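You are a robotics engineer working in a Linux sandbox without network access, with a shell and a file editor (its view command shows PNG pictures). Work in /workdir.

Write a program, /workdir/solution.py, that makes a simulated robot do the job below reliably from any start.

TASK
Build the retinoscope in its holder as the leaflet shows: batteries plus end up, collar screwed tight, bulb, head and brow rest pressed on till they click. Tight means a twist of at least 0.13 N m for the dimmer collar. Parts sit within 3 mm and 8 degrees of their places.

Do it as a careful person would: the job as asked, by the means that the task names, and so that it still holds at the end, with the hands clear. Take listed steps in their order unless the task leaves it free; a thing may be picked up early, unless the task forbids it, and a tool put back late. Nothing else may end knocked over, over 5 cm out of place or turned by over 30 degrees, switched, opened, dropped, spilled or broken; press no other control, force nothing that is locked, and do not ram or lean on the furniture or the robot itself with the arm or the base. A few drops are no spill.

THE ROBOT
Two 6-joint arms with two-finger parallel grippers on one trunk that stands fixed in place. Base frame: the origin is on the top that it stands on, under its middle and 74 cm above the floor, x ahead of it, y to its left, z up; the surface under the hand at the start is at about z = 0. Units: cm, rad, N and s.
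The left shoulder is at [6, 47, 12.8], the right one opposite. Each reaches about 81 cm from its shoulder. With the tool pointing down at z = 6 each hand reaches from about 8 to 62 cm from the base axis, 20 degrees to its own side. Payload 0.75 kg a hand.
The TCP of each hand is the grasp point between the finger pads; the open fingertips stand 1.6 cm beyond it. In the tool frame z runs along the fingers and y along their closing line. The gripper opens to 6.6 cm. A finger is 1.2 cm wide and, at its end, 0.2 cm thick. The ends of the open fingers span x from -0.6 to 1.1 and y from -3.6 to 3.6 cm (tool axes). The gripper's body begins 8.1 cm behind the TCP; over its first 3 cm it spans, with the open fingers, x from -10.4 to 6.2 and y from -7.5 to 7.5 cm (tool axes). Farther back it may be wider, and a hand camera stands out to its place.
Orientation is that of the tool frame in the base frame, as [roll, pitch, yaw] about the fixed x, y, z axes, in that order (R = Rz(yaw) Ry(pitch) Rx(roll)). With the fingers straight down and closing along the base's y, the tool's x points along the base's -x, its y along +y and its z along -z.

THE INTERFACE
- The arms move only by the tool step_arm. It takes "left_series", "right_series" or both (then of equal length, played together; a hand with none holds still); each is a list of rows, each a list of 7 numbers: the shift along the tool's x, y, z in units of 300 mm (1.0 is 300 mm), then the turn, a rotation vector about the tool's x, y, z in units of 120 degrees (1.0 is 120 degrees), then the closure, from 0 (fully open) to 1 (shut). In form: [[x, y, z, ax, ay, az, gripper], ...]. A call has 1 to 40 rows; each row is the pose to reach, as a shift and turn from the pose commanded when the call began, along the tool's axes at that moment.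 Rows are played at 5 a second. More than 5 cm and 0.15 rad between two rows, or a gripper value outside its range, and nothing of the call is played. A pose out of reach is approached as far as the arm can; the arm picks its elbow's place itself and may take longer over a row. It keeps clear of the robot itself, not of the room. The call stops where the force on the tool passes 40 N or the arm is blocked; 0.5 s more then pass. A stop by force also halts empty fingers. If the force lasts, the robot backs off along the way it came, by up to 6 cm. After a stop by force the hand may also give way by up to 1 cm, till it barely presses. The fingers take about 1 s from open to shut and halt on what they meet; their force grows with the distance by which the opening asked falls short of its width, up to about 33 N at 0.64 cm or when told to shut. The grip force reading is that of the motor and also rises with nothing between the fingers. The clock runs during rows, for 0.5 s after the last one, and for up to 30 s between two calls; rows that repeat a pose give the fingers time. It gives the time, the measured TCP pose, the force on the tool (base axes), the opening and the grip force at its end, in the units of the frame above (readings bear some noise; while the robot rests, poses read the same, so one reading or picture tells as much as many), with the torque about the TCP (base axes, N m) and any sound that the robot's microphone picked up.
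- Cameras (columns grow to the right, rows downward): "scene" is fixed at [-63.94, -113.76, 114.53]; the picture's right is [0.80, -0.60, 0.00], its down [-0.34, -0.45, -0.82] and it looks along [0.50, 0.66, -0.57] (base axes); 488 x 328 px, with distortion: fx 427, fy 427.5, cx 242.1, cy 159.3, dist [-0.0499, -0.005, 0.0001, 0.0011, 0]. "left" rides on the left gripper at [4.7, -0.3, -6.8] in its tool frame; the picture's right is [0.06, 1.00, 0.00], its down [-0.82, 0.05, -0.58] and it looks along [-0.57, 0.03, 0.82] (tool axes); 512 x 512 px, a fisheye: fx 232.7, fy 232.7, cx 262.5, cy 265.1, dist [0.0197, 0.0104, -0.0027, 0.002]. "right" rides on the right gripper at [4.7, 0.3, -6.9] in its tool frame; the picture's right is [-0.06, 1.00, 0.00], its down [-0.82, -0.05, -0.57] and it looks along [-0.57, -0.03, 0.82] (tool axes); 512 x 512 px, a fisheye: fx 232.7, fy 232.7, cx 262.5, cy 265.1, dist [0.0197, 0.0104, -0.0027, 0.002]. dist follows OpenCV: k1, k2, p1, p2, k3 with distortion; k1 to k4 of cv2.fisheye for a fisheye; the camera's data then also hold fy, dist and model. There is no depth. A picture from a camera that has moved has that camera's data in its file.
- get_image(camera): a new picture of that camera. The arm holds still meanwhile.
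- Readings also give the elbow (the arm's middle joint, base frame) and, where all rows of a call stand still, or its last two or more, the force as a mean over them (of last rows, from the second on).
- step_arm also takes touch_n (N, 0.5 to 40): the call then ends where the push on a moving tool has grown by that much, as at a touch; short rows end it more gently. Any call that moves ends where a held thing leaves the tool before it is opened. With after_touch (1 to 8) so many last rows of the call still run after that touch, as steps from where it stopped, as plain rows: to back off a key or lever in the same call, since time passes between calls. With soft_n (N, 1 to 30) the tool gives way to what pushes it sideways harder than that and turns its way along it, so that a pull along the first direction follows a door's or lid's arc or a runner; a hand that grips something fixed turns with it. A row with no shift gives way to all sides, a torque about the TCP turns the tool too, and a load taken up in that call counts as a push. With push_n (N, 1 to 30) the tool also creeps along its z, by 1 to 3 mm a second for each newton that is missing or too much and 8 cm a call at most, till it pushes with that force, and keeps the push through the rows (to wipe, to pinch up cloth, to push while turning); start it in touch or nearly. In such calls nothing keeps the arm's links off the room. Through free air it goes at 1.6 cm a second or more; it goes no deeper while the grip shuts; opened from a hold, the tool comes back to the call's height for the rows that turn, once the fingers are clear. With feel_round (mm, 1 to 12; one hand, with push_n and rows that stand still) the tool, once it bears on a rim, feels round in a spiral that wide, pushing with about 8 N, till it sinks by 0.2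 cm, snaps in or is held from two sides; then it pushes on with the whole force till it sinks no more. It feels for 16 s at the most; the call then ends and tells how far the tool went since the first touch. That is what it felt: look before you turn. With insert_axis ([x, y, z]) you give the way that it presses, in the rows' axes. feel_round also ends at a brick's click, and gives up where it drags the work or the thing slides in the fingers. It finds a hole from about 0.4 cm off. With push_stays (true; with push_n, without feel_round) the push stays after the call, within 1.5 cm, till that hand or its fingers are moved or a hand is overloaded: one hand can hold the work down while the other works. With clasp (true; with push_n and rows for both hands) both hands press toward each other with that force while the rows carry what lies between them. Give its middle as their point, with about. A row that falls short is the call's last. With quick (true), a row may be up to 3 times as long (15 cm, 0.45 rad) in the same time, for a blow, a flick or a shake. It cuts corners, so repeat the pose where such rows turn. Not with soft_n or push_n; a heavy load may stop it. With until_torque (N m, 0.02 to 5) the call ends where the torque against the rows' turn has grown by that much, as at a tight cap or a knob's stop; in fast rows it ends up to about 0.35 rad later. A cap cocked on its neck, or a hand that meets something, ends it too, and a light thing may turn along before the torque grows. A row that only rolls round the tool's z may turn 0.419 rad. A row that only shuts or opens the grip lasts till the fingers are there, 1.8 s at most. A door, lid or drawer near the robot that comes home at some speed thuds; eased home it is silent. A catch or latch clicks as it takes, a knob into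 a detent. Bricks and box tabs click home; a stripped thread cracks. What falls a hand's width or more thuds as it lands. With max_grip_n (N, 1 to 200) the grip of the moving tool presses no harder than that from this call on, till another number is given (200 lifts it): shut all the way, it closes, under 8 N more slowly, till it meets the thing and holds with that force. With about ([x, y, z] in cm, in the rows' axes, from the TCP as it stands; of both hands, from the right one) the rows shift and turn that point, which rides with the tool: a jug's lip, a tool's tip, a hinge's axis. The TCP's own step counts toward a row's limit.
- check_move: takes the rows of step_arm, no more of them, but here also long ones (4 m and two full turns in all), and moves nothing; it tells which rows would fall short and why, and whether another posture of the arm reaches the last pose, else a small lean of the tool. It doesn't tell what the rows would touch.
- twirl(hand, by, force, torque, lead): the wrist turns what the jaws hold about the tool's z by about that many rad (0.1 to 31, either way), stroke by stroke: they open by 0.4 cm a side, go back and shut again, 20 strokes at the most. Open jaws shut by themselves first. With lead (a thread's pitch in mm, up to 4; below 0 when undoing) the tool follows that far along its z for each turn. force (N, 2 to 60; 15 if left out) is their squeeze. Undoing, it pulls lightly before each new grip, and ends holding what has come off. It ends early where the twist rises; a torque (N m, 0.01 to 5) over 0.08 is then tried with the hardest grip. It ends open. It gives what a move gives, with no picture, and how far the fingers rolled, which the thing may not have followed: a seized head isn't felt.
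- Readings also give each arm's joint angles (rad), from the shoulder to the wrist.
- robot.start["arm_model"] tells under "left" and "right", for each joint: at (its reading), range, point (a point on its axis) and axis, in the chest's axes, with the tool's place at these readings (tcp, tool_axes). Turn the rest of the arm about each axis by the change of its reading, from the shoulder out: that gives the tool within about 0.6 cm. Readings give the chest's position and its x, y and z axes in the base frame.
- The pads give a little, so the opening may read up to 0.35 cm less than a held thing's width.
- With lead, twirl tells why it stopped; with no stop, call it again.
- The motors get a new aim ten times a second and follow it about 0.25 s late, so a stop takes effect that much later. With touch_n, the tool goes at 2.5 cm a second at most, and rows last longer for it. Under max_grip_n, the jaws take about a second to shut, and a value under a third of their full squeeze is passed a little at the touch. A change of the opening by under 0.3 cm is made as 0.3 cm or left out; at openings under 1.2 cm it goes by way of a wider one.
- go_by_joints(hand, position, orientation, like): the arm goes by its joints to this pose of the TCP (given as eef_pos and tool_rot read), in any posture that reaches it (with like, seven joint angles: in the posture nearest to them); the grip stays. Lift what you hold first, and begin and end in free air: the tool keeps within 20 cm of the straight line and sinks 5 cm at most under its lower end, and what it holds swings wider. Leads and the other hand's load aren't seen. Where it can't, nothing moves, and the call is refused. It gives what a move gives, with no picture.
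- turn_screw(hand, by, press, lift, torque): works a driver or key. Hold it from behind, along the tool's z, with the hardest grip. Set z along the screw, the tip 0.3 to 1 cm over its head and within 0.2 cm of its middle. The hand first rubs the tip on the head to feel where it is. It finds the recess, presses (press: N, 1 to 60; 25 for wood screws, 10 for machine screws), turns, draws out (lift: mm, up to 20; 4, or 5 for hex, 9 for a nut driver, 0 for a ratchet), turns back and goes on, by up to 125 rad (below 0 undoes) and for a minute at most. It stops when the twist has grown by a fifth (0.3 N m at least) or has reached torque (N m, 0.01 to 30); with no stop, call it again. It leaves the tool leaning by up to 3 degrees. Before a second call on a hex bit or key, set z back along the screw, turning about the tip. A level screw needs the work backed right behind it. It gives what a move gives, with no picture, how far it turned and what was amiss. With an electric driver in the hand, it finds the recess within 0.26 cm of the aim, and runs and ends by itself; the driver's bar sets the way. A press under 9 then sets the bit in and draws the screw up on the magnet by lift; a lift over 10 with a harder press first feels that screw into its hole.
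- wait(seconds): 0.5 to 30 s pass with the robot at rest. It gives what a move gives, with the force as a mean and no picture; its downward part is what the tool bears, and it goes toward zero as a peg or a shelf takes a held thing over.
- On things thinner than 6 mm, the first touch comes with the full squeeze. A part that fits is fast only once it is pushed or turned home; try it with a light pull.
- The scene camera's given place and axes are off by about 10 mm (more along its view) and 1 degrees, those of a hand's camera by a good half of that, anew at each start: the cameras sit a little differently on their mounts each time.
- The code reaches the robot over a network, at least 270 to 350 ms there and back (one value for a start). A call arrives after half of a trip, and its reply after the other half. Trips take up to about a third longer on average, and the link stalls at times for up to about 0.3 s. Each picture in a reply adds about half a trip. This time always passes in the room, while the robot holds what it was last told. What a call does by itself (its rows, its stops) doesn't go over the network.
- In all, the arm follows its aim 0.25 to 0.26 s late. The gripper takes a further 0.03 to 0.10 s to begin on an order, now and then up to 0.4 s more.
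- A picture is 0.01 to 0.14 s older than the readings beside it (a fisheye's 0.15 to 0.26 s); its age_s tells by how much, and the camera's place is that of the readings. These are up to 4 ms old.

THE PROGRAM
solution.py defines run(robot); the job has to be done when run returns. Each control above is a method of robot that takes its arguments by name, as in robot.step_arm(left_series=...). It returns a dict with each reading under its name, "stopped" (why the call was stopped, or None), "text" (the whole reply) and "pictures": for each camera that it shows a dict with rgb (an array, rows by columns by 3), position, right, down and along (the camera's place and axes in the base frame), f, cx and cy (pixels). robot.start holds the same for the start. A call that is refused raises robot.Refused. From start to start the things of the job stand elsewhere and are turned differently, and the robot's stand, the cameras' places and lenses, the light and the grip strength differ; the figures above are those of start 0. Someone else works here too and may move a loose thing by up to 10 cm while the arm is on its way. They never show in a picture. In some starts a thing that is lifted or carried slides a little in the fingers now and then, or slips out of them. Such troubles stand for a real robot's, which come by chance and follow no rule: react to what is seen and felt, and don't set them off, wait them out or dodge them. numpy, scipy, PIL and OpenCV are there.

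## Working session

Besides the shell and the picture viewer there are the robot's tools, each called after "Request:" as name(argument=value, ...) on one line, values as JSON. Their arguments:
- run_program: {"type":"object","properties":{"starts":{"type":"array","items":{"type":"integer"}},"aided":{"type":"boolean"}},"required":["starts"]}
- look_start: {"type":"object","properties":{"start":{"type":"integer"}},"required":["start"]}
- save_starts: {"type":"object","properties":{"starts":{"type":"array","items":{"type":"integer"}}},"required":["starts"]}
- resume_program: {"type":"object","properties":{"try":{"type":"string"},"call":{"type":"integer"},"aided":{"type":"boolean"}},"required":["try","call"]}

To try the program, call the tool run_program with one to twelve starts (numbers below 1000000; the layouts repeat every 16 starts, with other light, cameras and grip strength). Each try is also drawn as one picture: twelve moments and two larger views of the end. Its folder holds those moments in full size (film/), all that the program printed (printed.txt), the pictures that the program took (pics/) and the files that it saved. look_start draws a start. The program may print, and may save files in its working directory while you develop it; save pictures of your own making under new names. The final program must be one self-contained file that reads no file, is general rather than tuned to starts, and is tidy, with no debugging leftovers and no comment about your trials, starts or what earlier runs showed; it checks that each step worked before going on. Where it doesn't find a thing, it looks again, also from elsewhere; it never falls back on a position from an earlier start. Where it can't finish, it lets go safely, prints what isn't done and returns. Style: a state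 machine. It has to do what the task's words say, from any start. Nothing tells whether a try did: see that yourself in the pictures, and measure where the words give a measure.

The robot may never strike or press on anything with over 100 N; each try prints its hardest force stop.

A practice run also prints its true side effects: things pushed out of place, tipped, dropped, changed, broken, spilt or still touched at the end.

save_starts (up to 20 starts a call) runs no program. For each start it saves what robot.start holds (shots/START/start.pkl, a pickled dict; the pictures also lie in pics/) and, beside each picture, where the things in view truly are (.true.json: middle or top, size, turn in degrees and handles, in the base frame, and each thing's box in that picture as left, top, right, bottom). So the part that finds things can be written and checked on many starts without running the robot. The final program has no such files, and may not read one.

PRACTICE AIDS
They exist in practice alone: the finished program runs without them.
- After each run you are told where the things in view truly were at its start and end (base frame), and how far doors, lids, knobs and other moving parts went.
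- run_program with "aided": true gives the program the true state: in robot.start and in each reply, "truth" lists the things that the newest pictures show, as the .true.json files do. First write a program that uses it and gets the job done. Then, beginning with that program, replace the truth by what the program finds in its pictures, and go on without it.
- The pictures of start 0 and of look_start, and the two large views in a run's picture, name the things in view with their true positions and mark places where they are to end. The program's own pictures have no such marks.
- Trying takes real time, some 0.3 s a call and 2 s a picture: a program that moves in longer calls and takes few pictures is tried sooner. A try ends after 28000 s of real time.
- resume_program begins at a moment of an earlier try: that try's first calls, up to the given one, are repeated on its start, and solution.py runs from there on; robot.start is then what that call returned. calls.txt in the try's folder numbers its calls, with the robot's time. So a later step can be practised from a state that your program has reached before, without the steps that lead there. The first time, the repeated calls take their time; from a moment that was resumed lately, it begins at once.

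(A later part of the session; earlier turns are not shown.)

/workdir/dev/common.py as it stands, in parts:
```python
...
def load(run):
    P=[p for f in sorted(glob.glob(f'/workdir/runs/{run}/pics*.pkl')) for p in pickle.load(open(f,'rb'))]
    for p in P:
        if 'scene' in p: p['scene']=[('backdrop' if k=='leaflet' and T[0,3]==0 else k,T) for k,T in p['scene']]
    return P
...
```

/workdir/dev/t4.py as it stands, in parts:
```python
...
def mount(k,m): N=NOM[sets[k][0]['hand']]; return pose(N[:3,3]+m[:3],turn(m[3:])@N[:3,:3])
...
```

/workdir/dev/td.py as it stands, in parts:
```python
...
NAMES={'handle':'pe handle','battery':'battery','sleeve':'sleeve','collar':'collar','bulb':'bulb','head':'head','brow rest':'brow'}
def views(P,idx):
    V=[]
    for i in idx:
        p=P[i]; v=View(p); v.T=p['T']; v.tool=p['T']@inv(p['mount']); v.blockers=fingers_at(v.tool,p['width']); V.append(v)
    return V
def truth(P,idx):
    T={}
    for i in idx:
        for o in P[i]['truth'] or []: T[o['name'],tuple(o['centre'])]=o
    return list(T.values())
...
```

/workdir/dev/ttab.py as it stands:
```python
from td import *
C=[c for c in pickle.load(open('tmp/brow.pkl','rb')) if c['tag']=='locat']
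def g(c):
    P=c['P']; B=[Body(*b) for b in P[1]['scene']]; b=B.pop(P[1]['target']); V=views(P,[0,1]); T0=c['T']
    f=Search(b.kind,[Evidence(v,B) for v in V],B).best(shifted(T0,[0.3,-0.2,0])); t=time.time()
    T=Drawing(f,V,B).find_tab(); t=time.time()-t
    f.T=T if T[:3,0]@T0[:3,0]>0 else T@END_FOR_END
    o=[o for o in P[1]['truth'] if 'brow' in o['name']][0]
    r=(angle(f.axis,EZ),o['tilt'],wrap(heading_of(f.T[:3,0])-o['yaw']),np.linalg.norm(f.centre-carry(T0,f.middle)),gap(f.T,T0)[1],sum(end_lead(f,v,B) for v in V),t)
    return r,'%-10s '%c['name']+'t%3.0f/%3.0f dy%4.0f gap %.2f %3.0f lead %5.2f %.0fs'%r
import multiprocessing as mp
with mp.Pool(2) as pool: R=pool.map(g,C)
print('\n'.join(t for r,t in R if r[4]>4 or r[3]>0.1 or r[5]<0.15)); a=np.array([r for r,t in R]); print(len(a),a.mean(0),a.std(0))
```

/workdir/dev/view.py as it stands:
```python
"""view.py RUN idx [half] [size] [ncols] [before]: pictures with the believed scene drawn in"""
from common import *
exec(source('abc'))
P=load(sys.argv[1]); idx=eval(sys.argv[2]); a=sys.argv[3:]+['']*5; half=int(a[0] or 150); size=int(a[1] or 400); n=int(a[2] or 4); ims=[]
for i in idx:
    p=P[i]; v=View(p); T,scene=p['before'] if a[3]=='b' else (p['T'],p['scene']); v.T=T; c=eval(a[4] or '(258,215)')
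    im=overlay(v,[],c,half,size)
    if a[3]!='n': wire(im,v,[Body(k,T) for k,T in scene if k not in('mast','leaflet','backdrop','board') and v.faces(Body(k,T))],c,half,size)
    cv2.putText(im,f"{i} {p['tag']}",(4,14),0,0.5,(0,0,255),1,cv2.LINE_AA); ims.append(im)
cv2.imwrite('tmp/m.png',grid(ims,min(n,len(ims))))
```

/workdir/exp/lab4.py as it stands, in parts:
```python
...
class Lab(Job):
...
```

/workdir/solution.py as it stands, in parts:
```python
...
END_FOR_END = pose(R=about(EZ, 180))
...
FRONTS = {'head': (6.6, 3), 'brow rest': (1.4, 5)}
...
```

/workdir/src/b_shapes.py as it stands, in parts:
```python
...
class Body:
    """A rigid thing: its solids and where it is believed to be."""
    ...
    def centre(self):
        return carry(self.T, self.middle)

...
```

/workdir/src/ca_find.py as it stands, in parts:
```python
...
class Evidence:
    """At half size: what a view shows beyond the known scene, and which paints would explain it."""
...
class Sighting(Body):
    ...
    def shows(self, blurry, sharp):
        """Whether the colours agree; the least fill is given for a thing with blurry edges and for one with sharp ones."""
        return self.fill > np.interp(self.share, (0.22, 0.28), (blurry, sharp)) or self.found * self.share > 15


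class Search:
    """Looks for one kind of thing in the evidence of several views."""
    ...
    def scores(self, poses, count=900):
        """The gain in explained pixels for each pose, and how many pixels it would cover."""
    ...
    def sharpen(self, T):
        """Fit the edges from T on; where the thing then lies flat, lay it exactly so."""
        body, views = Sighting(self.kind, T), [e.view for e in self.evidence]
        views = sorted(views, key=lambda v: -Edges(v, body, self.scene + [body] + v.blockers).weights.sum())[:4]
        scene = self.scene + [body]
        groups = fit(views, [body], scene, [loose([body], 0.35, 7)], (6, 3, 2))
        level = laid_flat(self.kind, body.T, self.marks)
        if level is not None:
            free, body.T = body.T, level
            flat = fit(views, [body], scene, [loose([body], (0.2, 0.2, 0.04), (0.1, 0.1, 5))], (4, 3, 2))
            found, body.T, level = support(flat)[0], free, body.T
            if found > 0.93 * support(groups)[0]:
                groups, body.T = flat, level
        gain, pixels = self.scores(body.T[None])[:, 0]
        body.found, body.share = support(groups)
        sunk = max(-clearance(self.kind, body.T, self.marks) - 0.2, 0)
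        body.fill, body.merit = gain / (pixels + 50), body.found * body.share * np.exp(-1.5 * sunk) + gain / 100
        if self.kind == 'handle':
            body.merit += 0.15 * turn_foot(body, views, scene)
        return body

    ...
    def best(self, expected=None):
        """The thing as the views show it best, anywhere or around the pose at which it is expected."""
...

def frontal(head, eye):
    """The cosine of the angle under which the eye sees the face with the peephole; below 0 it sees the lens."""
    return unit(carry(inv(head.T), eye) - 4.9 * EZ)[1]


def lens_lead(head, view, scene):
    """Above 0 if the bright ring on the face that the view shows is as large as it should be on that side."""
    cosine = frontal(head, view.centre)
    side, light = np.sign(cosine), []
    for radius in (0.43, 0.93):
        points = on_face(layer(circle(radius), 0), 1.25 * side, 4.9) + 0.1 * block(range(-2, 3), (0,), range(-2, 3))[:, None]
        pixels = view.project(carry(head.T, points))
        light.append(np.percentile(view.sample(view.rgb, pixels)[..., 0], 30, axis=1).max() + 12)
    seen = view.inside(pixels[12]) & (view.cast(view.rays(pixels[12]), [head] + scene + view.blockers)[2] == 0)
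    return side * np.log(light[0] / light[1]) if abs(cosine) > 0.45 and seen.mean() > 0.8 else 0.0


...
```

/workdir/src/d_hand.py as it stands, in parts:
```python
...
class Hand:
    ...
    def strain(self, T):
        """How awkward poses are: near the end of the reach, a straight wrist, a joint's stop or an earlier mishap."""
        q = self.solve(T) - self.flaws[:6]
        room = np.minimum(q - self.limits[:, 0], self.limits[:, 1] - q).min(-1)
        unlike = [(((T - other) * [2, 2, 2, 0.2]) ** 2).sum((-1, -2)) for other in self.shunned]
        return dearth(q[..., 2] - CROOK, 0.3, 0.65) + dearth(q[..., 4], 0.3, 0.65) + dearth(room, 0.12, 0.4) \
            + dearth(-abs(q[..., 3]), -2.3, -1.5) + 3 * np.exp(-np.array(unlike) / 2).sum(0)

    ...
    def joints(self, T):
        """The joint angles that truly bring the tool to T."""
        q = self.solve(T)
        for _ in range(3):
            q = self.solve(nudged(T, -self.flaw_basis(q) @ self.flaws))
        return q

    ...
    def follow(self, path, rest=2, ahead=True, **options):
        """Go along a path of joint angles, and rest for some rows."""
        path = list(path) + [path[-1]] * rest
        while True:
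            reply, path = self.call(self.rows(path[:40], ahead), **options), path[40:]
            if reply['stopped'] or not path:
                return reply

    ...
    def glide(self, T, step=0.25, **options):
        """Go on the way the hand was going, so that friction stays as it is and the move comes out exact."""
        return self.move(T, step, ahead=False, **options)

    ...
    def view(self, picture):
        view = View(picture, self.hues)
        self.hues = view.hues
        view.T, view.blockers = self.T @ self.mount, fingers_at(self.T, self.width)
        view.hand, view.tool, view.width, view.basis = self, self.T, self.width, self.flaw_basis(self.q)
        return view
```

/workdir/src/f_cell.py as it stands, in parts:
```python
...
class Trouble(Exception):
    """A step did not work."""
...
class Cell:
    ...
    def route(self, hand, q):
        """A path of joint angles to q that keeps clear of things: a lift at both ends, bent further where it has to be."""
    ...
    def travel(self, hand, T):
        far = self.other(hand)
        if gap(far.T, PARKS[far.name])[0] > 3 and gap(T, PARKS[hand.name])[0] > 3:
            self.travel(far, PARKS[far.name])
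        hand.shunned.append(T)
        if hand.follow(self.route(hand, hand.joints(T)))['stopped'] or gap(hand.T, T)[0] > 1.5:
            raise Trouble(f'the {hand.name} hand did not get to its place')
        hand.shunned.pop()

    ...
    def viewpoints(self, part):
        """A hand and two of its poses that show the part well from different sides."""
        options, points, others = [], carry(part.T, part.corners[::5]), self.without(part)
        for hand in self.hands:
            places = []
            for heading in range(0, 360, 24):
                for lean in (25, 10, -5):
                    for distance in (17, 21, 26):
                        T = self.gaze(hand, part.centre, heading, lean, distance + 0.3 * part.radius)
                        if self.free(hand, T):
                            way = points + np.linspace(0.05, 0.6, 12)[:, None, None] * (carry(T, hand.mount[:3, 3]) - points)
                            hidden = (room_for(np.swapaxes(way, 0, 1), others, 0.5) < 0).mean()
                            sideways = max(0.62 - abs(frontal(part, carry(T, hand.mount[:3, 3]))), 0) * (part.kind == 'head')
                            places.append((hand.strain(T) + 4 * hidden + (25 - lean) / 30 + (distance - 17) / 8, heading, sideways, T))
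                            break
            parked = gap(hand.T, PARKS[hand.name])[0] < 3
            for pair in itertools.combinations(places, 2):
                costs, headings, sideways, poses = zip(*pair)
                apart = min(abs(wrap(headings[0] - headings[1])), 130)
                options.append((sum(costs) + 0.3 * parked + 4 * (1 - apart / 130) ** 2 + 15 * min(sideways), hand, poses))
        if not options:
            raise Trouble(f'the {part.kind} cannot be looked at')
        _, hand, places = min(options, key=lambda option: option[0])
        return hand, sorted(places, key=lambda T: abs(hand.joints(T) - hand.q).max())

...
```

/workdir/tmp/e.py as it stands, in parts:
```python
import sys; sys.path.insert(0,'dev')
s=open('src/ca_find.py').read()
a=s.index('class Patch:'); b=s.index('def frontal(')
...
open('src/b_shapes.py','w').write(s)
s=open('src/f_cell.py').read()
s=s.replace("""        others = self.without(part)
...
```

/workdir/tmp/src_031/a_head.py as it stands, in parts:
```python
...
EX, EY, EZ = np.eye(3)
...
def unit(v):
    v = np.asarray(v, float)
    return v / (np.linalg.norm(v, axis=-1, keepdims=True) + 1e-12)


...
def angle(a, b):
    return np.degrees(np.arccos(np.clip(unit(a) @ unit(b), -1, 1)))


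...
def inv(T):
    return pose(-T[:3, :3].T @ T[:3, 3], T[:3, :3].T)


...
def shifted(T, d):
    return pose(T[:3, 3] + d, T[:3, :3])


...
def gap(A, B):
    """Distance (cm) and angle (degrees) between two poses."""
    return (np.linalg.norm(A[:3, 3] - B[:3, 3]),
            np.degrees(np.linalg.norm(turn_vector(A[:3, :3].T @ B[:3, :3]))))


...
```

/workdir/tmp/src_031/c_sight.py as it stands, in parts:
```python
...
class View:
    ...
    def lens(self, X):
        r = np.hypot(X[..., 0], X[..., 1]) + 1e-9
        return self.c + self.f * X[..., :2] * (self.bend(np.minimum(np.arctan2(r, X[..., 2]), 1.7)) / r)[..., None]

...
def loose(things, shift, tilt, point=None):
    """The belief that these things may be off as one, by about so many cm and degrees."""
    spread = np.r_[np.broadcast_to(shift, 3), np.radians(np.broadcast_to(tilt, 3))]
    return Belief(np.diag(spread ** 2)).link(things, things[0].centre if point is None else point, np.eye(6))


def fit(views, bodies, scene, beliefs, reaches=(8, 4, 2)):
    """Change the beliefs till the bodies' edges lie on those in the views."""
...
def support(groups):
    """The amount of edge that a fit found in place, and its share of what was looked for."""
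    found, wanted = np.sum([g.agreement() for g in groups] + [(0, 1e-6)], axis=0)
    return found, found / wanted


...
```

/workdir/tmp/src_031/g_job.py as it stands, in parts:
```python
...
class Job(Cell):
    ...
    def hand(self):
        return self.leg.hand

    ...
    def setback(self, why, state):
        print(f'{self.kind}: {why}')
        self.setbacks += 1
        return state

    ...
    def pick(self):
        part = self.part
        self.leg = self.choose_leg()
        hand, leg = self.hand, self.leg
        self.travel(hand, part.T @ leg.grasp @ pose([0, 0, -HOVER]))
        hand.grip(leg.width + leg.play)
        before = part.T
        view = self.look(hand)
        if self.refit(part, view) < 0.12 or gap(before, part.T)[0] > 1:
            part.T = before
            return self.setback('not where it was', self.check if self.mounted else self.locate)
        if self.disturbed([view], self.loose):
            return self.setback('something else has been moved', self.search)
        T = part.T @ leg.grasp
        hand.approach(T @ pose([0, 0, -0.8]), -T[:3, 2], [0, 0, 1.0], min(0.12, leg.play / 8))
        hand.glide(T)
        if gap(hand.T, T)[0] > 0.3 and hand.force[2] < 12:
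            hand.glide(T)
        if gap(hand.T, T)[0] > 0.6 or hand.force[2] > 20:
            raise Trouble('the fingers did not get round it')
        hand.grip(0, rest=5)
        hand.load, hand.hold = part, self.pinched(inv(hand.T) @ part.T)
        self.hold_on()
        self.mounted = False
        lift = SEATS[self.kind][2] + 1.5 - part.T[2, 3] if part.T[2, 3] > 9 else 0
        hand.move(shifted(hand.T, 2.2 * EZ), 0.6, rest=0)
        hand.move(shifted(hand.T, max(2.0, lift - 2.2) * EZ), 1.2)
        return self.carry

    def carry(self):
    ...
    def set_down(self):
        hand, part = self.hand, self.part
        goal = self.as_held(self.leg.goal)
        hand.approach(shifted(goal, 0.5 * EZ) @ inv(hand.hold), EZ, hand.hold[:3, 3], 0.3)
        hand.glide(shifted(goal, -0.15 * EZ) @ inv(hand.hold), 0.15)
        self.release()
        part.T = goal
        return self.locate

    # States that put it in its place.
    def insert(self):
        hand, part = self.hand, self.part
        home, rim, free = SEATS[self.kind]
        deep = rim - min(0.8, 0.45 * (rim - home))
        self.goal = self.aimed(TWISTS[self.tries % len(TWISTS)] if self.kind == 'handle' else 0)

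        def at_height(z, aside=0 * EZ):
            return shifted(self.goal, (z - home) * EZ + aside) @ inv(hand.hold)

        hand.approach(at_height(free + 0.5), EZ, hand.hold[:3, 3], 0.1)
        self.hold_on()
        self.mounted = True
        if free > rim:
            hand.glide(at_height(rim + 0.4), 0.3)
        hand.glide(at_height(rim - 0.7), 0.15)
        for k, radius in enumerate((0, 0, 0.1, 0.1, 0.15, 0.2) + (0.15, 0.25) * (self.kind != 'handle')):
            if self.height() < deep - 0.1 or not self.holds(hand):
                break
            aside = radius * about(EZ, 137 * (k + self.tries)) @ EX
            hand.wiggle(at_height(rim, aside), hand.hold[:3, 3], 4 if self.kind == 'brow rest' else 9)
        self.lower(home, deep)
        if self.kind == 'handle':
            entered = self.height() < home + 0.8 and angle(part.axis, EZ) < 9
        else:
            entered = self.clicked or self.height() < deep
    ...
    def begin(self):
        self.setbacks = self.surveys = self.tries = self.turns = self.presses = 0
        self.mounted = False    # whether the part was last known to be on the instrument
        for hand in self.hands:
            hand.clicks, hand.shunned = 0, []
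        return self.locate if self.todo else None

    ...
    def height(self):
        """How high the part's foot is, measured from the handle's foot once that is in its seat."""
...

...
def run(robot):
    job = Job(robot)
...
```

```bash
cd /workdir; export OMP_NUM_THREADS=1 OPENBLAS_NUM_THREADS=1; grep -E "^  parts|^== (pick|search) col|leg " runs/031_start36/printed.txt | cut -c1-370 | head -12; python - <<'E'
import sys; sys.path.insert(0,'dev')
from td import *
P=load('031_start36'); last=None
for i,p in enumerate(P[:60]):
    for o in p['truth'] or []:
        if 'head' in o['name'] or 'collar' in o['name']:
            k=(o['name'],tuple(o['centre']),o['tilt']); last=last or {}
            if last.get(o['name'])!=k: print(i,p['tag'],k); last[o['name']]=k
E
python dev/view.py 031_start36 "34,35,36" 130 500 3; sed -n '/^def grasps/,/^def /p' src/e_plan.py; grep -n "GRIPS" -A14 src/e_plan.py | head -30
```

```text
  parts sleeve [14.3 -8.6 2.3] t0 0.53 | battery [0.7 -22.3 1.3] t95 0.44 | battery [15.1 -23.5 3.3] t179 0.47 | head [13.7 -15.6 4.4] t1 0.44 | collar [20.4 -14.5 2.3] t4 0.34 | handle [20.4 -8.5 6.2] t0 0.50 | brow rest [5.6 -14.9 1.6] t82 0.48 | bulb [8.3 -8.8 2.9] t4 0.29 |
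  leg r 120/0->-73/0 w3.2 c0.1 final
  leg r -178/-44->6/45 w2.6 c1.8 final
  leg r -5/9->76/10 w2.6 c0.2 final
== pick collar t378 call 159
  leg r 93/9->76/10 w1.7 c0.9 final
== search collar t414 call 173
  parts sleeve [14.3 -8.6 2.3] t0 0.49 | head [13.8 -15.3 4.4] t3 0.42 | collar [17.8 -16.1 2.3] t0 0.41 | brow rest [5.6 -15.0 1.5] t89 0.48 | bulb [8.3 -8.6 2.4] t0 0.31 |
== pick collar t482 call 196
  leg r -161/9->76/10 w1.7 c0.9 final
  parts sleeve [14.3 -8.5 2.3] t0 0.44 | head [16.3 -12.5 2.4] t89 0.49 | brow rest [5.6 -15.0 1.5] t89 0.48 | bulb [8.4 -8.6 2.4] t0 0.30 |
  leg l -14/2->-178/0 w1.2 c0.8 final
0 search handle ('dimmer collar', (20.2, -14.7, 2.3), 0)
0 search handle ('retinoscope head', (13.5, -15.8, 4.3), 1)
13 carry handle ('retinoscope head', (13.5, -15.8, 4.4), 2)
29 carry battery ('retinoscope head', (13.6, -15.8, 4.4), 2)
37 search collar ('dimmer collar', (17.6, -16.2, 2.3), 0)
37 search collar ('retinoscope head', (13.6, -15.7, 4.4), 5)
48 carry collar ('dimmer collar', (17.5, -16.1, 6.5), 0)
48 carry collar ('retinoscope head', (16.1, -12.6, 2.5), 89)
49 carry collar ('dimmer collar', (18.0, 6.6, 15.3), 0)
50 insert collar ('dimmer collar', (17.7, 6.6, 12.9), 0)
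51 check collar ('dimmer collar', (17.6, 6.6, 12.9), 0)
54 locate bulb ('dimmer collar', (17.6, 6.6, 12.6), 0)
def grasps(kind, T):
    """Tool poses in the part's frame that pinch it from above as it is at T, with their widths and costs."""
    upright = abs(T[2, 2]) > 0.9 and kind != 'brow rest'
    level = heading_of(T[2]) if abs(T[2, 2]) < 0.998 else 0.0
    poses, spans, costs = [np.zeros((0, 4, 4))], [], []
    for low, high, widths in GRIPS[kind]:
        heights = np.r_[np.linspace(high - 0.2, max(low + 0.3, high - 2.1), 4), [low + 0.8] * (high - low > 5)]
        depths = (0.3, 0.75, 1.1) if upright else (0.3, 0.7, 1.0, 1.15, 1.28, 1.4)
        height, depth = (a.reshape(-1, 1) for a in np.meshgrid(heights, depths))
        line = np.arange(low, high, 0.05)[:, None] * EZ
        for k, heading in enumerate(level + np.arange(0, 360, 15) if len(widths) == 1 else (0, 90, 180, 270)):
            for lean in range(-180, 180, 10 if upright else 5):
                R = tool_axes(heading, lean)
                if abs(T[2, :3] @ R[:, 1]) < (0.15 if len(widths) == 1 else 0.4) and T[2, :3] @ R[:, 2] < -0.62:
                    places = height * EZ - 0.33 * R[:, 0] - depth * R[:, 2]
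                    x, _, z = np.moveaxis((line - places[:, None]) @ R, -1, 0)
                    contact = 0.05 * ((z < 1.55) & (z > -1.0) & (abs(x - 0.33) < 0.48 + 0.25 * (1.6 - z))).sum(1)
                    poses.append(np.array([pose(p, R) for p in places]))
                    spans += [widths[k % len(widths)]] * len(places)
                    costs += list(1.5 * dearth(contact, 0.5, 1.9) + 0.2 * depth[:, 0])
    if kind in LENGTHS and abs(T[2, 2]) < 0.35:
        for side, lean, depth in itertools.product((1, -1), range(-50, 51, 10), (0.3, 0.7, 1.0, 1.15)):
            down = about(EZ, level + lean) @ -EX
            R = np.c_[cross(side * EZ, down), side * EZ, down]
            poses.append([pose(LENGTHS[kind] / 2 * EZ - 0.33 * R[:, 0] - depth * down, R)])
            spans, costs = spans + [LENGTHS[kind]], costs + [2 + 0.2 * depth]
    keep = np.isfinite(costs)
    return np.concatenate(poses)[keep], np.array(spans)[keep], np.array(costs)[keep]


class Leg:
    """One carry of a part by one hand: the grasps and goals that there are, and the best of them."""

    def __init__(self, hand, part, start, choices, goals, entry, others, tight):
        self.hand, self.part, self.start, self.goals, self.others = hand, part, start, goals, others
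        self.final, self.held = entry > 0, hand.load is part and start is part.T
        self.play, self.least = (0.6, -0.08) if tight else (1.3, 0.05)
        poses, widths, costs = choices
        if not self.held:
            picks = start @ poses
            costs = costs + hand.strain(picks) + hand.strain(raised(picks, 4)) / 2 + 1.5 * (1 + picks[:, 2, 2])
            keep = np.isfinite(costs + hand.strain(picks @ pose([0, 0, -HOVER]))) & above_table(picks, widths)
            poses, widths, costs = poses[keep], widths[keep], costs[keep]
        self.poses, self.widths = poses, widths
        places = goals @ poses[:, None]
        self.costs = costs[:, None] + hand.strain(places) + hand.strain(raised(places, entry + 2.5)) / 2
        self.costs += 4 * (1 + places[..., 2, 2]) + 1.5 * self.final * dearth(-places[..., 2, 0], -1.1, 0.3)
        self.costs[(abs(places[..., 2, 1]) > 0.2) | (places[..., 2, 2] > -0.3)] = np.inf
        self.cost = self.costs.min(initial=np.inf)

    def ends(self, grasps, goals):
        return np.concatenate([self.start @ self.poses[grasps], self.goals[goals] @ self.poses[grasps]])

    def tip_cost(self, grasps, goals):
        """What it costs that the fingertips come close to the part's own steps or to other things."""
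        widths, tools = self.widths[grasps], self.ends(grasps, goals)
        own = spread(self.poses[grasps], finger_points(widths + 0.5, TIP_SKIN))
        own = Body(self.part.kind, pose()).distance(own.reshape(-1, 3), 0.3).reshape(len(grasps), -1).min(1)
        points = np.concatenate([finger_points(widths + play, TIP_SKIN) for play in (0, self.play)], 1)
        room = room_for(spread(tools, np.tile(points, (2, 1, 1))), self.others, 0.3).reshape(2, -1)
        return dearth(own, 0.1, 0.24) + dearth(room[0], self.least, 0.3), dearth(room[1], self.least, 0.3)

    def hand_cost(self, grasps, goals):
        """What it costs that the rest of the hand and the arm come close to things, at the two ends and near them."""
        costs = []
        for tool, backs in zip(self.ends(grasps, goals), ((1.5, 3.5, HOVER), ())):
            fingers, arm = finger_points(self.widths[grasps] + self.play)[0], arm_points(self.hand, self.hand.solve(tool))
            way = np.array([raised(tool, 1.5), raised(tool, 4)] + [tool @ pose([0, 0, -back]) for back in backs])
            costs.append(dearth(room_for(carry(tool, fingers[fingers[:, 2] < -0.5]), self.others, 0.6), self.least + 0.1, 0.6)
                         + dearth(room_for(carry(tool, BULK_SKIN), self.others, 1.6), 0.6, 1.6)
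                         + dearth(room_for(spread(way, np.vstack([fingers, BULK_SKIN])), self.others, 0.6).min(), self.least, 0.6)
                         + dearth(min(own_room(tool, arm), room_for(arm[3:], self.others, 7)), 4, 6))
        return costs

    def choose(self, bound):
        """Try the cheapest grasps against the things around, till the best one is known or costs more than bound."""
        picked, placed = np.zeros(len(self.costs), int), np.zeros(self.costs.shape, int)
        for _ in range(120):
            if not self.cost < bound:
                break
            goals = self.costs.argmin(1)
            best = self.costs[np.arange(len(goals)), goals]
            order = np.argsort(best)[:(best < bound).sum()]
            level = placed[order, goals[order]]
            if level[0] == 2:
                self.grasp, self.width, self.goal = self.poses[order[0]], self.widths[order[0]], self.goals[goals[order[0]]]
                return self.cost
            batch, test = (order[:1], self.hand_cost) if level[0] else (order[level == 0][:250], self.tip_cost)
            at_start, at_goal = test(batch, goals[batch])
            at_start = np.where(self.held, 0, at_start)
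            self.costs[batch] += np.where(picked[batch] <= level[0], at_start, 0)[:, None]
            self.costs[batch, goals[batch]] += at_goal
            picked[batch], placed[batch, goals[batch]] = np.maximum(picked[batch], level[0] + 1), level[0] + 1
            if level[0] and not np.isfinite(at_start):
                self.costs[(abs(self.poses - self.poses[batch]).max((1, 2)) < 0.5)
                           & (abs(self.poses - self.poses[batch])[:, :3, :3].max((1, 2)) < 0.01)] = np.inf
            elif not level[0]:
                self.costs[batch[np.isinf(at_goal)]] = np.inf
                self.costs[batch] += np.where(placed[batch] == 0, at_goal[:, None], 0)
                placed[batch] = np.maximum(placed[batch], 1)
            self.cost = self.costs.min()
        return np.inf


def cheapest(legs, bound=STUCK):
6:GRIPS = {'handle': [(5.0, 10.8, (3.2,))], 'battery': [(2.0, 4.8, (2.6,))], 'sleeve': [(0.0, 3.0, (2.8,))],
7-         'collar': [(1.5, 3.0, (1.7,)), (0.0, 1.2, (3.84,))], 'bulb': [(1.0, 2.4, (1.16,))],
8-         'head': [(3.0, 6.8, (2.45, 3.0))], 'brow rest': [(0.7, 1.7, (1.4, 4.4))]}
9-LENGTHS = {'battery': 5.0, 'sleeve': 3.0, 'brow rest': 1.8}     # of the parts that may be taken end to end when they lie
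10-# How a part may be put down to be taken anew, as turns about its x and y, and the risk that it then falls or rolls.
11-STANCES = {'handle': [(0, 0, 0), (0, 90, 4)], 'battery': [(0, 0, 0), (90, 0, 1.5)], 'sleeve': [(0, 0, 0), (90, 0, 1.5)],
12-           'collar': [(0, 0, 0), (120, 0, 2)], 'bulb': [(90, 0, 0)], 'brow rest': [(90, 0, 0), (-90, 0, 0), (0, 0, 4)],
13-           'head': [(92, 0, 0), (-90, 0, 0), (0, 90, 0), (0, -90, 0), (0, 0, 3)]}
14-STAGES = [(28, -3), (29, -14), (30, 8), (27, -25), (8, -4), (29, 18), (16, -32), (10, 18)]
15-HOVER, REGRASP, STUCK = 6.0, 2.5, 60.0
16-
17-FINGER_SKIN = np.vstack([FINGERS[1][0].skin(0.55), FINGERS[1][1].skin(1.3)])
18-BULK_SKIN = np.vstack([s.skin(spacing) for s, spacing in zip(PALM + [LENS_BLOCK], (1.7, 2.4, 1.7, 1.3))])
19-TIP_SKIN = FINGER_SKIN[FINGER_SKIN[:, 2] > -0.5]
20-BULK_CORNERS = np.vstack([s.corners for s in PALM + [LENS_BLOCK]])
--
72:    for low, high, widths in GRIPS[kind]:
73-        heights = np.r_[np.linspace(high - 0.2, max(low + 0.3, high - 2.1), 4), [low + 0.8] * (high - low > 5)]
74-        depths = (0.3, 0.75, 1.1) if upright else (0.3, 0.7, 1.0, 1.15, 1.28, 1.4)
75-        height, depth = (a.reshape(-1, 1) for a in np.meshgrid(heights, depths))
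76-        line = np.arange(low, high, 0.05)[:, None] * EZ
77-        for k, heading in enumerate(level + np.arange(0, 360, 15) if len(widths) == 1 else (0, 90, 180, 270)):
78-            for lean in range(-180, 180, 10 if upright else 5):
79-                R = tool_axes(heading, lean)
80-                if abs(T[2, :3] @ R[:, 1]) < (0.15 if len(widths) == 1 else 0.4) and T[2, :3] @ R[:, 2] < -0.62:
81-                    places = height * EZ - 0.33 * R[:, 0] - depth * R[:, 2]
82-                    x, _, z = np.moveaxis((line - places[:, None]) @ R, -1, 0)
83-                    contact = 0.05 * ((z < 1.55) & (z > -1.0) & (abs(x - 0.33) < 0.48 + 0.25 * (1.6 - z))).sum(1)
84-                    poses.append(np.array([pose(p, R) for p in places]))
85-                    spans += [widths[k % len(widths)]] * len(places)
```

View /workdir/tmp/m.png

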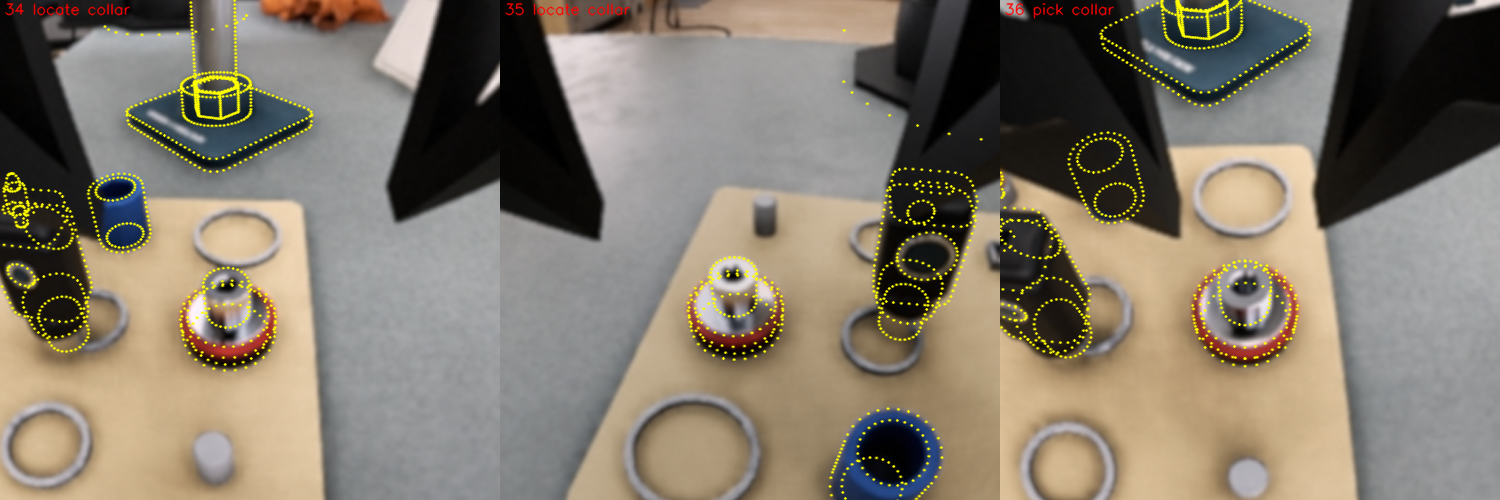

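```bash
cd /workdir; python - <<'E'
import sys; sys.path.insert(0,'dev'); from ed import *
sub('src/g_job.py',"deep = rim - min(0.8, 0.45 * (rim - home))","deep = rim - min(0.9, 0.6 * (rim - home))")
sub('src/g_job.py',"if self.height() < deep - 0.1 or not","if self.height() < deep or not")
sub('src/g_job.py',"""        if gap(hand.T, T)[0] > 0.3 and hand.force[2] < 12:
            hand.glide(T)
""","""        if gap(hand.T, T)[0] > 0.4 and hand.force[2] < 12:
            hand.glide(T)
""")
sub('src/f_cell.py',"""        if hand.follow(self.route(hand, hand.joints(T)))['stopped'] or gap(hand.T, T)[0] > 1.5:
            raise Trouble(f'the {hand.name} hand did not get to its place')
""","""        stopped = hand.follow(self.route(hand, hand.joints(T)))['stopped']
        if stopped or gap(hand.T, T)[0] > 1.5:
            raise Trouble(stopped or f'the {hand.name} hand did not get to its place')
""")
sub('src/f_cell.py',"""                            sideways = max(0.62 - abs(frontal(part, carry(T, hand.mount[:3, 3]))), 0) * (part.kind == 'head')
                            places.append((hand.strain(T) + 4 * hidden + (25 - lean) / 30 + (distance - 17) / 8, heading, sideways, T))
""","""                            cost = hand.strain(T) + 4 * hidden + (25 - lean) / 30 + (distance - 17) / 8
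                            x, y, _ = abs(bearing(part, carry(T, hand.mount[:3, 3])))
                            cost += 12 * max(0.36 - x, 0) * (part.kind == 'brow rest')
                            places.append((cost, heading, max(0.62 - y, 0) * (part.kind == 'head'), T))
""")
sub('src/ca_find.py','''def frontal(head, eye):
    """The cosine of the angle under which the eye sees the face with the peephole; below 0 it sees the lens."""
    return unit(carry(inv(head.T), eye) - 4.9 * EZ)[1]
''','''def bearing(part, eye):
    """The direction from the part to the eye, in the part's axes."""
    return unit(eye - part.centre) @ part.T[:3, :3]
''')
sub('src/ca_find.py',"cosine = frontal(head, view.centre)","cosine = bearing(head, view.centre)[1]")
E
grep -n frontal src/*.py dev/*.py exp/lab4.py; awk '/^== locate bulb/{f=1} /^== insert bulb/{f=0} f' runs/031_start59/printed.txt | grep -E "leg|found|mv|refit" | grep -v "collar\|handle"| cut -c1-150; awk '/^== locate handle/{f=1} /^== insert/{exit} f' runs/031_start54/printed.txt | grep -E "leg|found|mv" | cut -c1-150; grep -E "leg|found.*batt" runs/031_start45/printed.txt | sed -n 2,10p | cut -c1-150
```

```text
dev/tlens.py:6:    if l: R.append((l,frontal(b,v.centre),c['tag'],c['name']))
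  found 0.46 0.45 bulb [14.6 -15.8 1.4] y79 t90 /y81 t90 err [0.01 0.03 0.01]
  leg r -10/0->-60/0 w1.2 c1.4 stage t89 [27 -2] tight
     refit 0.07/1.3 0.45 bulb [14.6 -15.8 1.4] y80 t90 /y81 t90 err [-0.02 0.00 0.01]
     mv 0.07/0.6 sup 10 0.39 bulb [14.6 -15.5 5.9] y80 t91 /y82 t90 err [-0.02 0.01 0.04]
     mv 0.08/0.3 sup 10 0.38 bulb [28.0 -3.0 3.3] y29 t91 /y31 t90 err [0.01 -0.12 -0.05]
  found 0.43 0.65 bulb [28.0 -2.8 0.4] y31 t94 /y32 t90 err [-0.10 -0.09 -0.15]
  leg r -58/1->-60/5 w1.2 c1.0 stage t89 [27 -2]
     refit 0.03/0.2 0.34 bulb [28.0 -2.8 0.4] y32 t94 /y32 t90 err [-0.10 -0.11 -0.15]
     mv 0.10/0.8 sup 9 0.40 bulb [27.9 -2.9 4.8] y32 t93 /y33 t90 err [0.01 -0.01 -0.02]
     mv 0.10/0.4 sup 9 0.42 bulb [28.0 -3.0 4.1] y30 t89 /y24 t88 err [0.03 -0.05 -0.01]
  found 0.41 0.63 bulb [27.8 -3.0 0.5] y30 t95 /y31 t90 err [-0.04 -0.06 -0.12]
  leg r -58/-4->-60/0 w1.2 c1.0 stage t89 [27 -2]
     refit 0.03/0.5 0.41 bulb [27.9 -3.1 0.5] y31 t95 /y31 t90 err [-0.01 -0.08 -0.12]
     mv 0.11/0.4 sup 10 0.43 bulb [27.6 -3.2 4.5] y31 t94 /y32 t90 err [-0.03 0.00 0.01]
     mv 0.07/0.0 sup 9 0.38 bulb [28.1 -3.0 3.9] y30 t90 /y25 t86 err [0.03 -0.06 -0.02]
  found 0.42 0.65 bulb [28.0 -2.7 0.5] y27 t90 /y30 t90 err [-0.06 -0.06 -0.05]
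  leg r -62/-24->5/65 w1.2 c4.0 final
     refit 0.04/0.4 0.46 bulb [28.1 -2.7 0.5] y27 t90 /y30 t90 err [-0.01 -0.04 -0.05]
     mv 0.08/0.8 sup 17 0.53 bulb [27.8 -2.8 4.5] y27 t91 /y28 t90 err [0.02 -0.01 -0.04]
     mv 0.09/0.6 sup 15 0.45 bulb [21.3 9.5 17.7] y105 t1 /y63 t0 err [-0.05 0.10 0.02]
  found 0.42 0.22 handle [29.9 -6.6 1.6] y99 t90 /y84 t90 err [0.28 0.18 0.02]
  leg r -173/25->-75/-64 w3.2 c4.8 stage t0 [10 18]
     mv 0.13/0.5 sup 58 0.30 handle [30.0 -6.6 5.8] y140 t90 /y95 t90 err [0.25 0.08 0.04]
     mv 0.17/0.5 sup 61 0.32 handle [10.0 18.1 8.5] y104 t1 /y104 t1 err [-0.24 -0.27 -0.01]
  leg r -75/-64->-179/24 w3.3 c0.4 stage t89 [11 -32]
     mv 0.24/0.7 sup 65 0.34 handle [15.8 -32.1 4.3] y145 t91 /y94 t90 err [0.55 -0.17 0.15]
  found 0.41 0.25 handle [16.0 -32.0 1.6] y90 t90 /y89 t90 err [0.46 -0.18 0.06]
  leg r 0/-45->0/45 w3.2 c1.7 stage t0 [28 -3]
     mv 0.13/1.6 sup 63 0.36 handle [16.0 -32.1 5.7] y153 t91 /y82 t90 err [0.64 -0.08 0.02]
  leg r 1/-44->0/46 w3.3 c1.2 stage t0 [28 -3]
     mv 0.08/0.5 sup 58 0.33 handle [28.0 -3.1 8.1] y0 t1 /y0 t1 err [0.11 0.06 0.15]
  found 0.52 0.14 handle [27.9 -3.0 5.4] y-116 t0 /y0 t0 err [0.18 -0.00 -0.02]
  leg l 63/0->77/0 w3.2 c0.1 final
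     mv 0.12/0.7 sup 43 0.22 handle [28.0 -3.0 9.0] y-117 t1 /y0 t1 err [0.23 -0.09 0.01]
     mv 0.02/1.1 sup 25 0.13 handle [21.0 11.6 10.8] y-102 t0 /y16 t1 err [-0.00 0.09 0.04]
  leg r 151/0->168/0 w3.3 c0.1 final
  found 0.55 0.64 battery [14.3 -14.2 3.3] y21 t0 /y-90 t0 err [0.19 -0.07 0.02]
  leg r -68/9->78/10 w2.6 c0.2 final
  found 0.63 0.64 battery [9.3 -10.9 3.3] y5 t0 /y27 t0 err [0.13 -0.15 0.02]
  leg l -69/10->-26/10 w2.6 c0.2 final
  leg l -70/9->-74/9 w2.6 c0.1 stage t0 [28 -3]
  found 0.57 0.62 battery [28.2 -3.1 2.5] y-1 t0 /y22 t0 err [0.10 -0.02 -0.03]
  leg l 13/0->63/0 w2.6 c0.1 final
  leg l 13/0->14/0 w2.6 c0.0 stage t0 [28 -3]
```

```bash
cd /workdir; awk '/^== locate battery/{n++} n==2||n==3' runs/031_start45/printed.txt | cut -c1-150 | head -42; sed -n '/^def laid_flat/,/^class/p' src/ca_find.py | head -22;  sed -n '/^def cheapest/,$p' src/e_plan.py
```

```text
== locate battery t234 call 97
  #26 r arm 0.03/0.1 marks [0.68 0.56] w6.60
  #27 r arm 0.10/0.1 marks [0.53 0.51] w6.60
  found 0.63 0.64 battery [9.3 -10.9 3.3] y5 t0 /y27 t0 err [0.13 -0.15 0.02]
== pick battery t247 call 101
  leg l -69/10->-26/10 w2.6 c0.2 final
  #28 l arm 0.26/0.2 marks [0.59 0.51] w3.91
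     refit 0.06/0.2 0.51 battery [9.3 -10.9 3.3] y5 t0 /y27 t0 err [0.10 -0.21 0.02]
     approach [-0.06 0.03 1.01] 0.8
     glide [-0.10 -0.20 0.24] 0.3 F[-0 7 2]
     glide [-0.09 0.03 -0.38] 0.2 F[0 -7 2]
== carry battery t298 call 125
  #29 l arm 0.05/0.1 marks [0.60 0.33] w2.45
     mv 0.10/0.3 sup 28 0.43 battery [9.3 -11.0 7.3] y4 t1 /y27 t2 err [0.11 -0.20 0.14]
  leg l -70/9->-74/9 w2.6 c0.1 stage t0 [28 -3]
  #30 l arm 0.11/0.2 marks [0.55 0.22] w2.45
     mv 0.12/0.3 sup 27 0.42 battery [28.3 -2.8 5.5] y0 t1 /y23 t0 err [0.02 0.02 0.02]
     mv 0.00/0.0 sup 0 0.00 handle [19.1 6.2 6.6] y-71 t0 /y-71 t0 err [-0.00 -0.00 0.02]
     height 2.99 rise 0.00
== set_down battery t303 call 128
     approach [0.01 -0.08 0.12] 0.3
     glide [0.01 -0.05 0.14] 0.2 F[-5 10 5]
== locate battery t322 call 138
  #31 l arm 0.11/0.3 marks [0.54 0.38] w6.60
  #32 l arm 0.12/0.2 marks [0.56 0.31] w6.60
  found 0.57 0.62 battery [28.2 -3.1 2.5] y-1 t0 /y22 t0 err [0.10 -0.02 -0.03]
== pick battery t337 call 143
  leg l 13/0->63/0 w2.6 c0.1 final
  #33 l arm 0.08/0.2 marks [0.70 0.39] w3.91
     refit 0.04/0.1 0.46 battery [28.2 -3.2 2.4] y-1 t0 /y22 t0 err [0.08 -0.05 -0.03]
     approach [-0.04 -0.03 0.34] 0.4
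     glide [-0.08 -0.12 -0.16] 0.1 F[-2 4 3]
== carry battery t368 call 160
  #34 l arm 0.04/0.2 marks [0.67 0.40] w2.45
     mv 0.13/0.2 sup 33 0.54 battery [28.0 -3.0 6.3] y-1 t1 /y22 t1 err [0.06 -0.01 0.07]
  leg l 13/0->14/0 w2.6 c0.0 stage t0 [28 -3]
  #35 l arm 0.03/0.1 marks [0.62 0.40] w2.45
     mv 0.03/0.1 sup 32 0.52 battery [28.0 -2.9 5.5] y0 t0 /y24 t0 err [0.03 0.03 0.08]
     mv 0.07/0.1 sup 3 0.15 handle [19.1 6.2 6.5] y-71 t0 /y-71 t0 err [-0.00 -0.01 -0.04]
     height 3.02 rise -0.06
== set_down battery t371 call 163
     approach [0.02 -0.07 -0.18] 0.0
def laid_flat(kind, T, marks):
    """The pose next to T in which the thing rests flat on what is under it, if there is one."""
    ups = [P[2] for R in attitudes(kind) for P in twins(kind, pose(R=R), 72)[:, :3, :3]]
    up = T[:3, :3] @ max(ups, key=lambda u: u @ T[2, :3])
    level = turned(T, swing(up, EZ), Body(kind, T).centre)
    height = clearance(kind, level, marks)
    return shifted(level, -height * EZ) if angle(up, EZ) < 9 and abs(height) < 0.4 else None


class Evidence:
def cheapest(legs, bound=STUCK):
    best = None
    for leg in sorted(legs, key=lambda leg: leg.cost):
        if leg.choose(bound) < bound:
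            best, bound = leg, leg.cost
    return best


def stagings(part, others, hands):
    """Sets of poses in which the part could be put down on the bare table, with the risk of that."""
    def effort(T):
        return sum(np.linalg.norm(hand.shoulder - T[:3, 3]) for hand in hands)

    points = np.vstack([part.corners[::3], (part.corners[::3] + part.middle) / 2])
    stances = [(about(EX, rx) @ about(EY, ry), risk) for rx, ry, risk in STANCES[part.kind]]
    for R, risk in stances + [(part.T[:3, :3], 15)]:
        for yaw in [0] if R[2, 2] > 0.999 and FOLDS.get(part.kind) != 1 else range(0, 360, 30):
            poses = [resting(part.kind, about(EZ, yaw) @ R, x, y) for x, y in STAGES]
            poses = [T for T in poses if min(b.distance(carry(T, points)).min() for b in others) > 2.3]
            for T in poses[:2] + sorted(poses[2:], key=effort)[:1]:
                yield twins(part.kind, T, keyed=False), risk


def plan(hands, part, goals, entry, others, direct=True, tight=False):
    """The next leg on the part's way to one of the goals: direct, or to the table for a better grasp."""
    takers = [h for h in hands if h.load is part]
    if takers:
        choices = inv(takers[0].hold)[None], np.array([takers[0].width + 0.15]), np.zeros(1)
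    else:
        takers, choices = hands, grasps(part.kind, part.T)
    best = cheapest([Leg(h, part, part.T, choices, goals, entry, others, tight) for h in takers if direct])
    bound = best.cost if best else np.inf
    if bound < REGRASP + 1.5:
        return best
    options, known = [], {}
    for stage, risk in stagings(part, others, takers):
        firsts = [Leg(h, part, part.T, choices, stage, 0, others, tight) for h in takers]
        if np.isfinite(min(leg.cost for leg in firsts)):
            attitude = tuple(stage[0][2, :3].round(2))
            if attitude not in known:
                known[attitude] = grasps(part.kind, stage[0])
            seconds = [Leg(h, part, stage[0], known[attitude], goals, entry, others, False) for h in hands]
            stuck = STUCK + angle(stage[0][:3, 2], EZ)
            least = risk + min(leg.cost for leg in firsts) / 2 + min(stuck, *(leg.cost for leg in seconds))
            options.append((least, len(options), risk, firsts, seconds, stuck))
    tried = 0
    for least, _, risk, firsts, seconds, stuck in sorted(options):
        if least + REGRASP > bound or bound < STUCK and tried > 5 or tried > 20:
            break
        first = cheapest(firsts)
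        if first:
            second, tried = cheapest(seconds), tried + 1
            total = REGRASP + risk + first.cost / 2 + (second.cost if second else stuck)
            if total < bound:
                best, bound, first.then = first, total, second
    return best or (None if tight else plan(hands, part, goals, entry, others, direct, True))
```

```bash
cd /workdir; export OMP_NUM_THREADS=1 OPENBLAS_NUM_THREADS=1; python - <<'E'
import sys; sys.path.insert(0,'dev'); from ed import *
sub('src/ca_find.py',"""            flat = fit(views, [body], scene, [loose([body], (0.2, 0.2, 0.04), (0.1, 0.1, 5))], (4, 3, 2))
            found, body.T, level = support(flat)[0], free, body.T
            if found > 0.93 * support(groups)[0]:
                groups, body.T = flat, level
        gain, pixels = self.scores(body.T[None])[:, 0]
        body.found, body.share = support(groups)
""","""            flat = support(fit(views, [body], scene, [loose([body], (0.2, 0.2, 0.1), (0.1, 0.1, 5))], (4, 3, 2)))
            if flat[0] > 0.93 * body.found:
                body.found, body.share = flat
                body.T = shifted(body.T, (level[2, 3] - body.T[2, 3]) * EZ)
            else:
                body.T = free
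        gain, pixels = self.scores(body.T[None])[:, 0]
""")
sub('src/ca_find.py',"""        groups = fit(views, [body], scene, [loose([body], 0.35, 7)], (6, 3, 2))
        level =""","""        body.found, body.share = support(fit(views, [body], scene, [loose([body], 0.35, 7)], (6, 3, 2)))
        level =""")
sub('src/g_job.py',"""        part.T = goal
        return self.locate
""","""        part.T, self.regrasps = goal, self.regrasps + 1
        if self.regrasps < 3:
            return self.locate
        hand.shunned.append(goal @ inv(hand.hold))
        return self.setback('put down once more', self.locate)
""")
sub('src/g_job.py',"self.setbacks = self.surveys = self.tries =","self.setbacks = self.surveys = self.regrasps = self.tries =")
E
cat > dev/tins.py <<'E'
"""tins.py RUN..: replay all inspections; print the doubtful ones"""
from td import *
import multiprocessing as mp
def job(run):
    P=load(run); out=[]; i=1
    while i<len(P):
        if P[i]['tag'].startswith('locate') and P[i-1]['tag']==P[i]['tag'] and P[i].get('target') is not None:
            B=[Body(*b) for b in P[i]['scene']]; b=B.pop(P[i]['target']); V=views(P,[i-1,i])
            O=[o for o in truth(P,[i-1,i]) if NAMES[b.kind] in o['name']]; H=[o for o in truth(P,range(i+1)) if 'holder' in o['name']][-1]
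            if O:
                o=min(O,key=lambda o:np.linalg.norm(b.centre-o['centre']))
                f=Search(b.kind,[Evidence(v,B) for v in V],B).best(shifted(b.T,[0.2,-0.2,0])); t=angle(f.axis,EZ)
                dt=min(abs(t-o['tilt']),abs(180-t-o['tilt'])) if b.kind in('sleeve','brow rest') else abs(t-o['tilt'])
                out.append((run[4:]+':%d'%i,b.kind,np.linalg.norm((f.centre-b.centre)[:2]),f.centre[2]-o['centre'][2],dt,f.share,f.fill,f.shows(0.1,0.02)))
            i+=1
        i+=1
    return out
with mp.Pool(2) as pool: R=sum(pool.map(job,sys.argv[1:],1),[])
print(len(R),np.array([r[2:5] for r in R]).std(0))
for r in R:
    if r[2]>0.15 or abs(r[3])>0.16 or r[4]>3 or r[5]<0.28 or not r[7]: print('%s %s dxy %.2f dz %.2f dt %.0f share %.2f fill %.2f %s'%r)
E
cd dev; time timeout 575 python tins.py $(ls ../runs | grep ^031_)
```

```text
131 [ 0.04  0.05 10.  ]
start36:55 bulb dxy 0.01 dz 0.07 dt 3 share 0.40 fill 0.28 True
start36:65 bulb dxy 0.05 dz -0.01 dt 4 share 0.35 fill 0.26 True
start45:70 head dxy 0.00 dz 0.16 dt 1 share 0.50 fill 0.65 True
start45:76 head dxy 0.01 dz 0.16 dt 0 share 0.58 fill 0.62 True
start47:92 brow rest dxy 0.20 dz 0.10 dt 80 share 0.35 fill 0.43 True
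start48:80 head dxy 0.01 dz 0.16 dt 0 share 0.47 fill 0.50 True
start48:85 head dxy 0.01 dz 0.16 dt 0 share 0.49 fill 0.63 True
start49:83 head dxy 0.01 dz 0.16 dt 0 share 0.49 fill 0.63 True
start49:106 brow rest dxy 0.34 dz 0.07 dt 83 share 0.41 fill 0.44 True
start50:75 bulb dxy 0.00 dz 0.07 dt 3 share 0.37 fill 0.29 True
start50:91 head dxy 0.00 dz 0.16 dt 0 share 0.56 fill 0.61 True
start50:96 head dxy 0.02 dz 0.16 dt 0 share 0.55 fill 0.57 True
start53:74 bulb dxy 0.11 dz 0.00 dt 7 share 0.42 fill 0.62 True
start57:92 head dxy 0.01 dz 0.16 dt 0 share 0.46 fill 0.51 True
start57:123 brow rest dxy 0.04 dz -0.17 dt 2 share 0.33 fill 0.46 True
start60:44 bulb dxy 0.01 dz -0.06 dt 4 share 0.44 fill 0.52 True
start60:79 brow rest dxy 0.02 dz -0.01 dt 0 share 0.25 fill 0.26 True
start60:90 brow rest dxy 0.01 dz -0.01 dt 0 share 0.25 fill 0.26 True
real	1m28.903s
user	2m40.731s
sys	0m2.772s
```

```bash
cd /workdir; export OMP_NUM_THREADS=1 OPENBLAS_NUM_THREADS=1; awk '/^== insert bulb/{f=1} /^== check bulb/{f=0} f' runs/031_start54/printed.txt | cut -c1-150
cat > exp/sab.py <<'E'
SAB={'head':1,'brow':1}
base_weigh=Lab.weigh_facing
def weigh(s,part,W,w):
    base_weigh(s,part,W,w)
    if part.kind=='head' and w<1 and SAB['head']:
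        part.T,part.lead=part.T@END_FOR_END,0.16; print('  SABOTAGE head')
    if part.kind=='head' and w==1: SAB['head']=0
    if part.kind=='brow rest' and w==1:
        FRONTS['brow rest']=(1.4,0 if SAB['brow'] else 5); SAB['brow']=0
Lab.weigh_facing=weigh
E
cat src/*.py exp/lab4.py exp/sab.py > solution.py; timeout 500 python dev/ttab.py
```

```text
== insert bulb t892 call 359
     approach [-0.09 -0.02 -0.11] 0.3
     glide [0.01 0.07 0.27] 0.3 F[-0 -1 3]
     wiggle [0.04 0.23 13.30] F7 w1.05
  #59 r arm 0.22/0.1 marks [0.00 0.23] w1.05
     mv 0.21/0.1 sup 6 0.38 bulb [21.0 11.3 14.7] y-147 t1 /y-61 t1 err [-0.05 0.03 -0.05]
     mv 0.12/0.6 sup 7 0.31 collar [21.0 11.3 12.6] y93 t1 /y-30 t0 err [-0.08 0.02 0.03]
     height 13.11 rise 0.01
     bear [20.92 11.44 13.26] F[4 6 12] M[0.21 0.26 0.17] w1.05
     bear [20.87 11.35 13.28] F[4 7 19] M[0.10 0.00 0.00] w1.05
      ~914  heard: snap
     bear [20.85 11.25 13.19] F[4 9 26] M[0.08 -0.22 -0.10] w1.05
      ~918  heard: pop
030/41:87  t 90/ 90 dy   0 gap 0.07   9 lead  0.95 9s
030/46:89  t  9/  0 dy  -0 gap 0.15   9 lead  0.92 10s
031/47:92  t 90/ 90 dy   1 gap 0.02   0 lead -0.49 4s
031/57:108 t 90/ 90 dy  -0 gap 0.03   0 lead  0.10 4s
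43 [80.36 80.4   0.37  0.04  0.93  0.66  8.44] [44.15 44.67  0.78  0.03  1.99  0.38  1.91]
```

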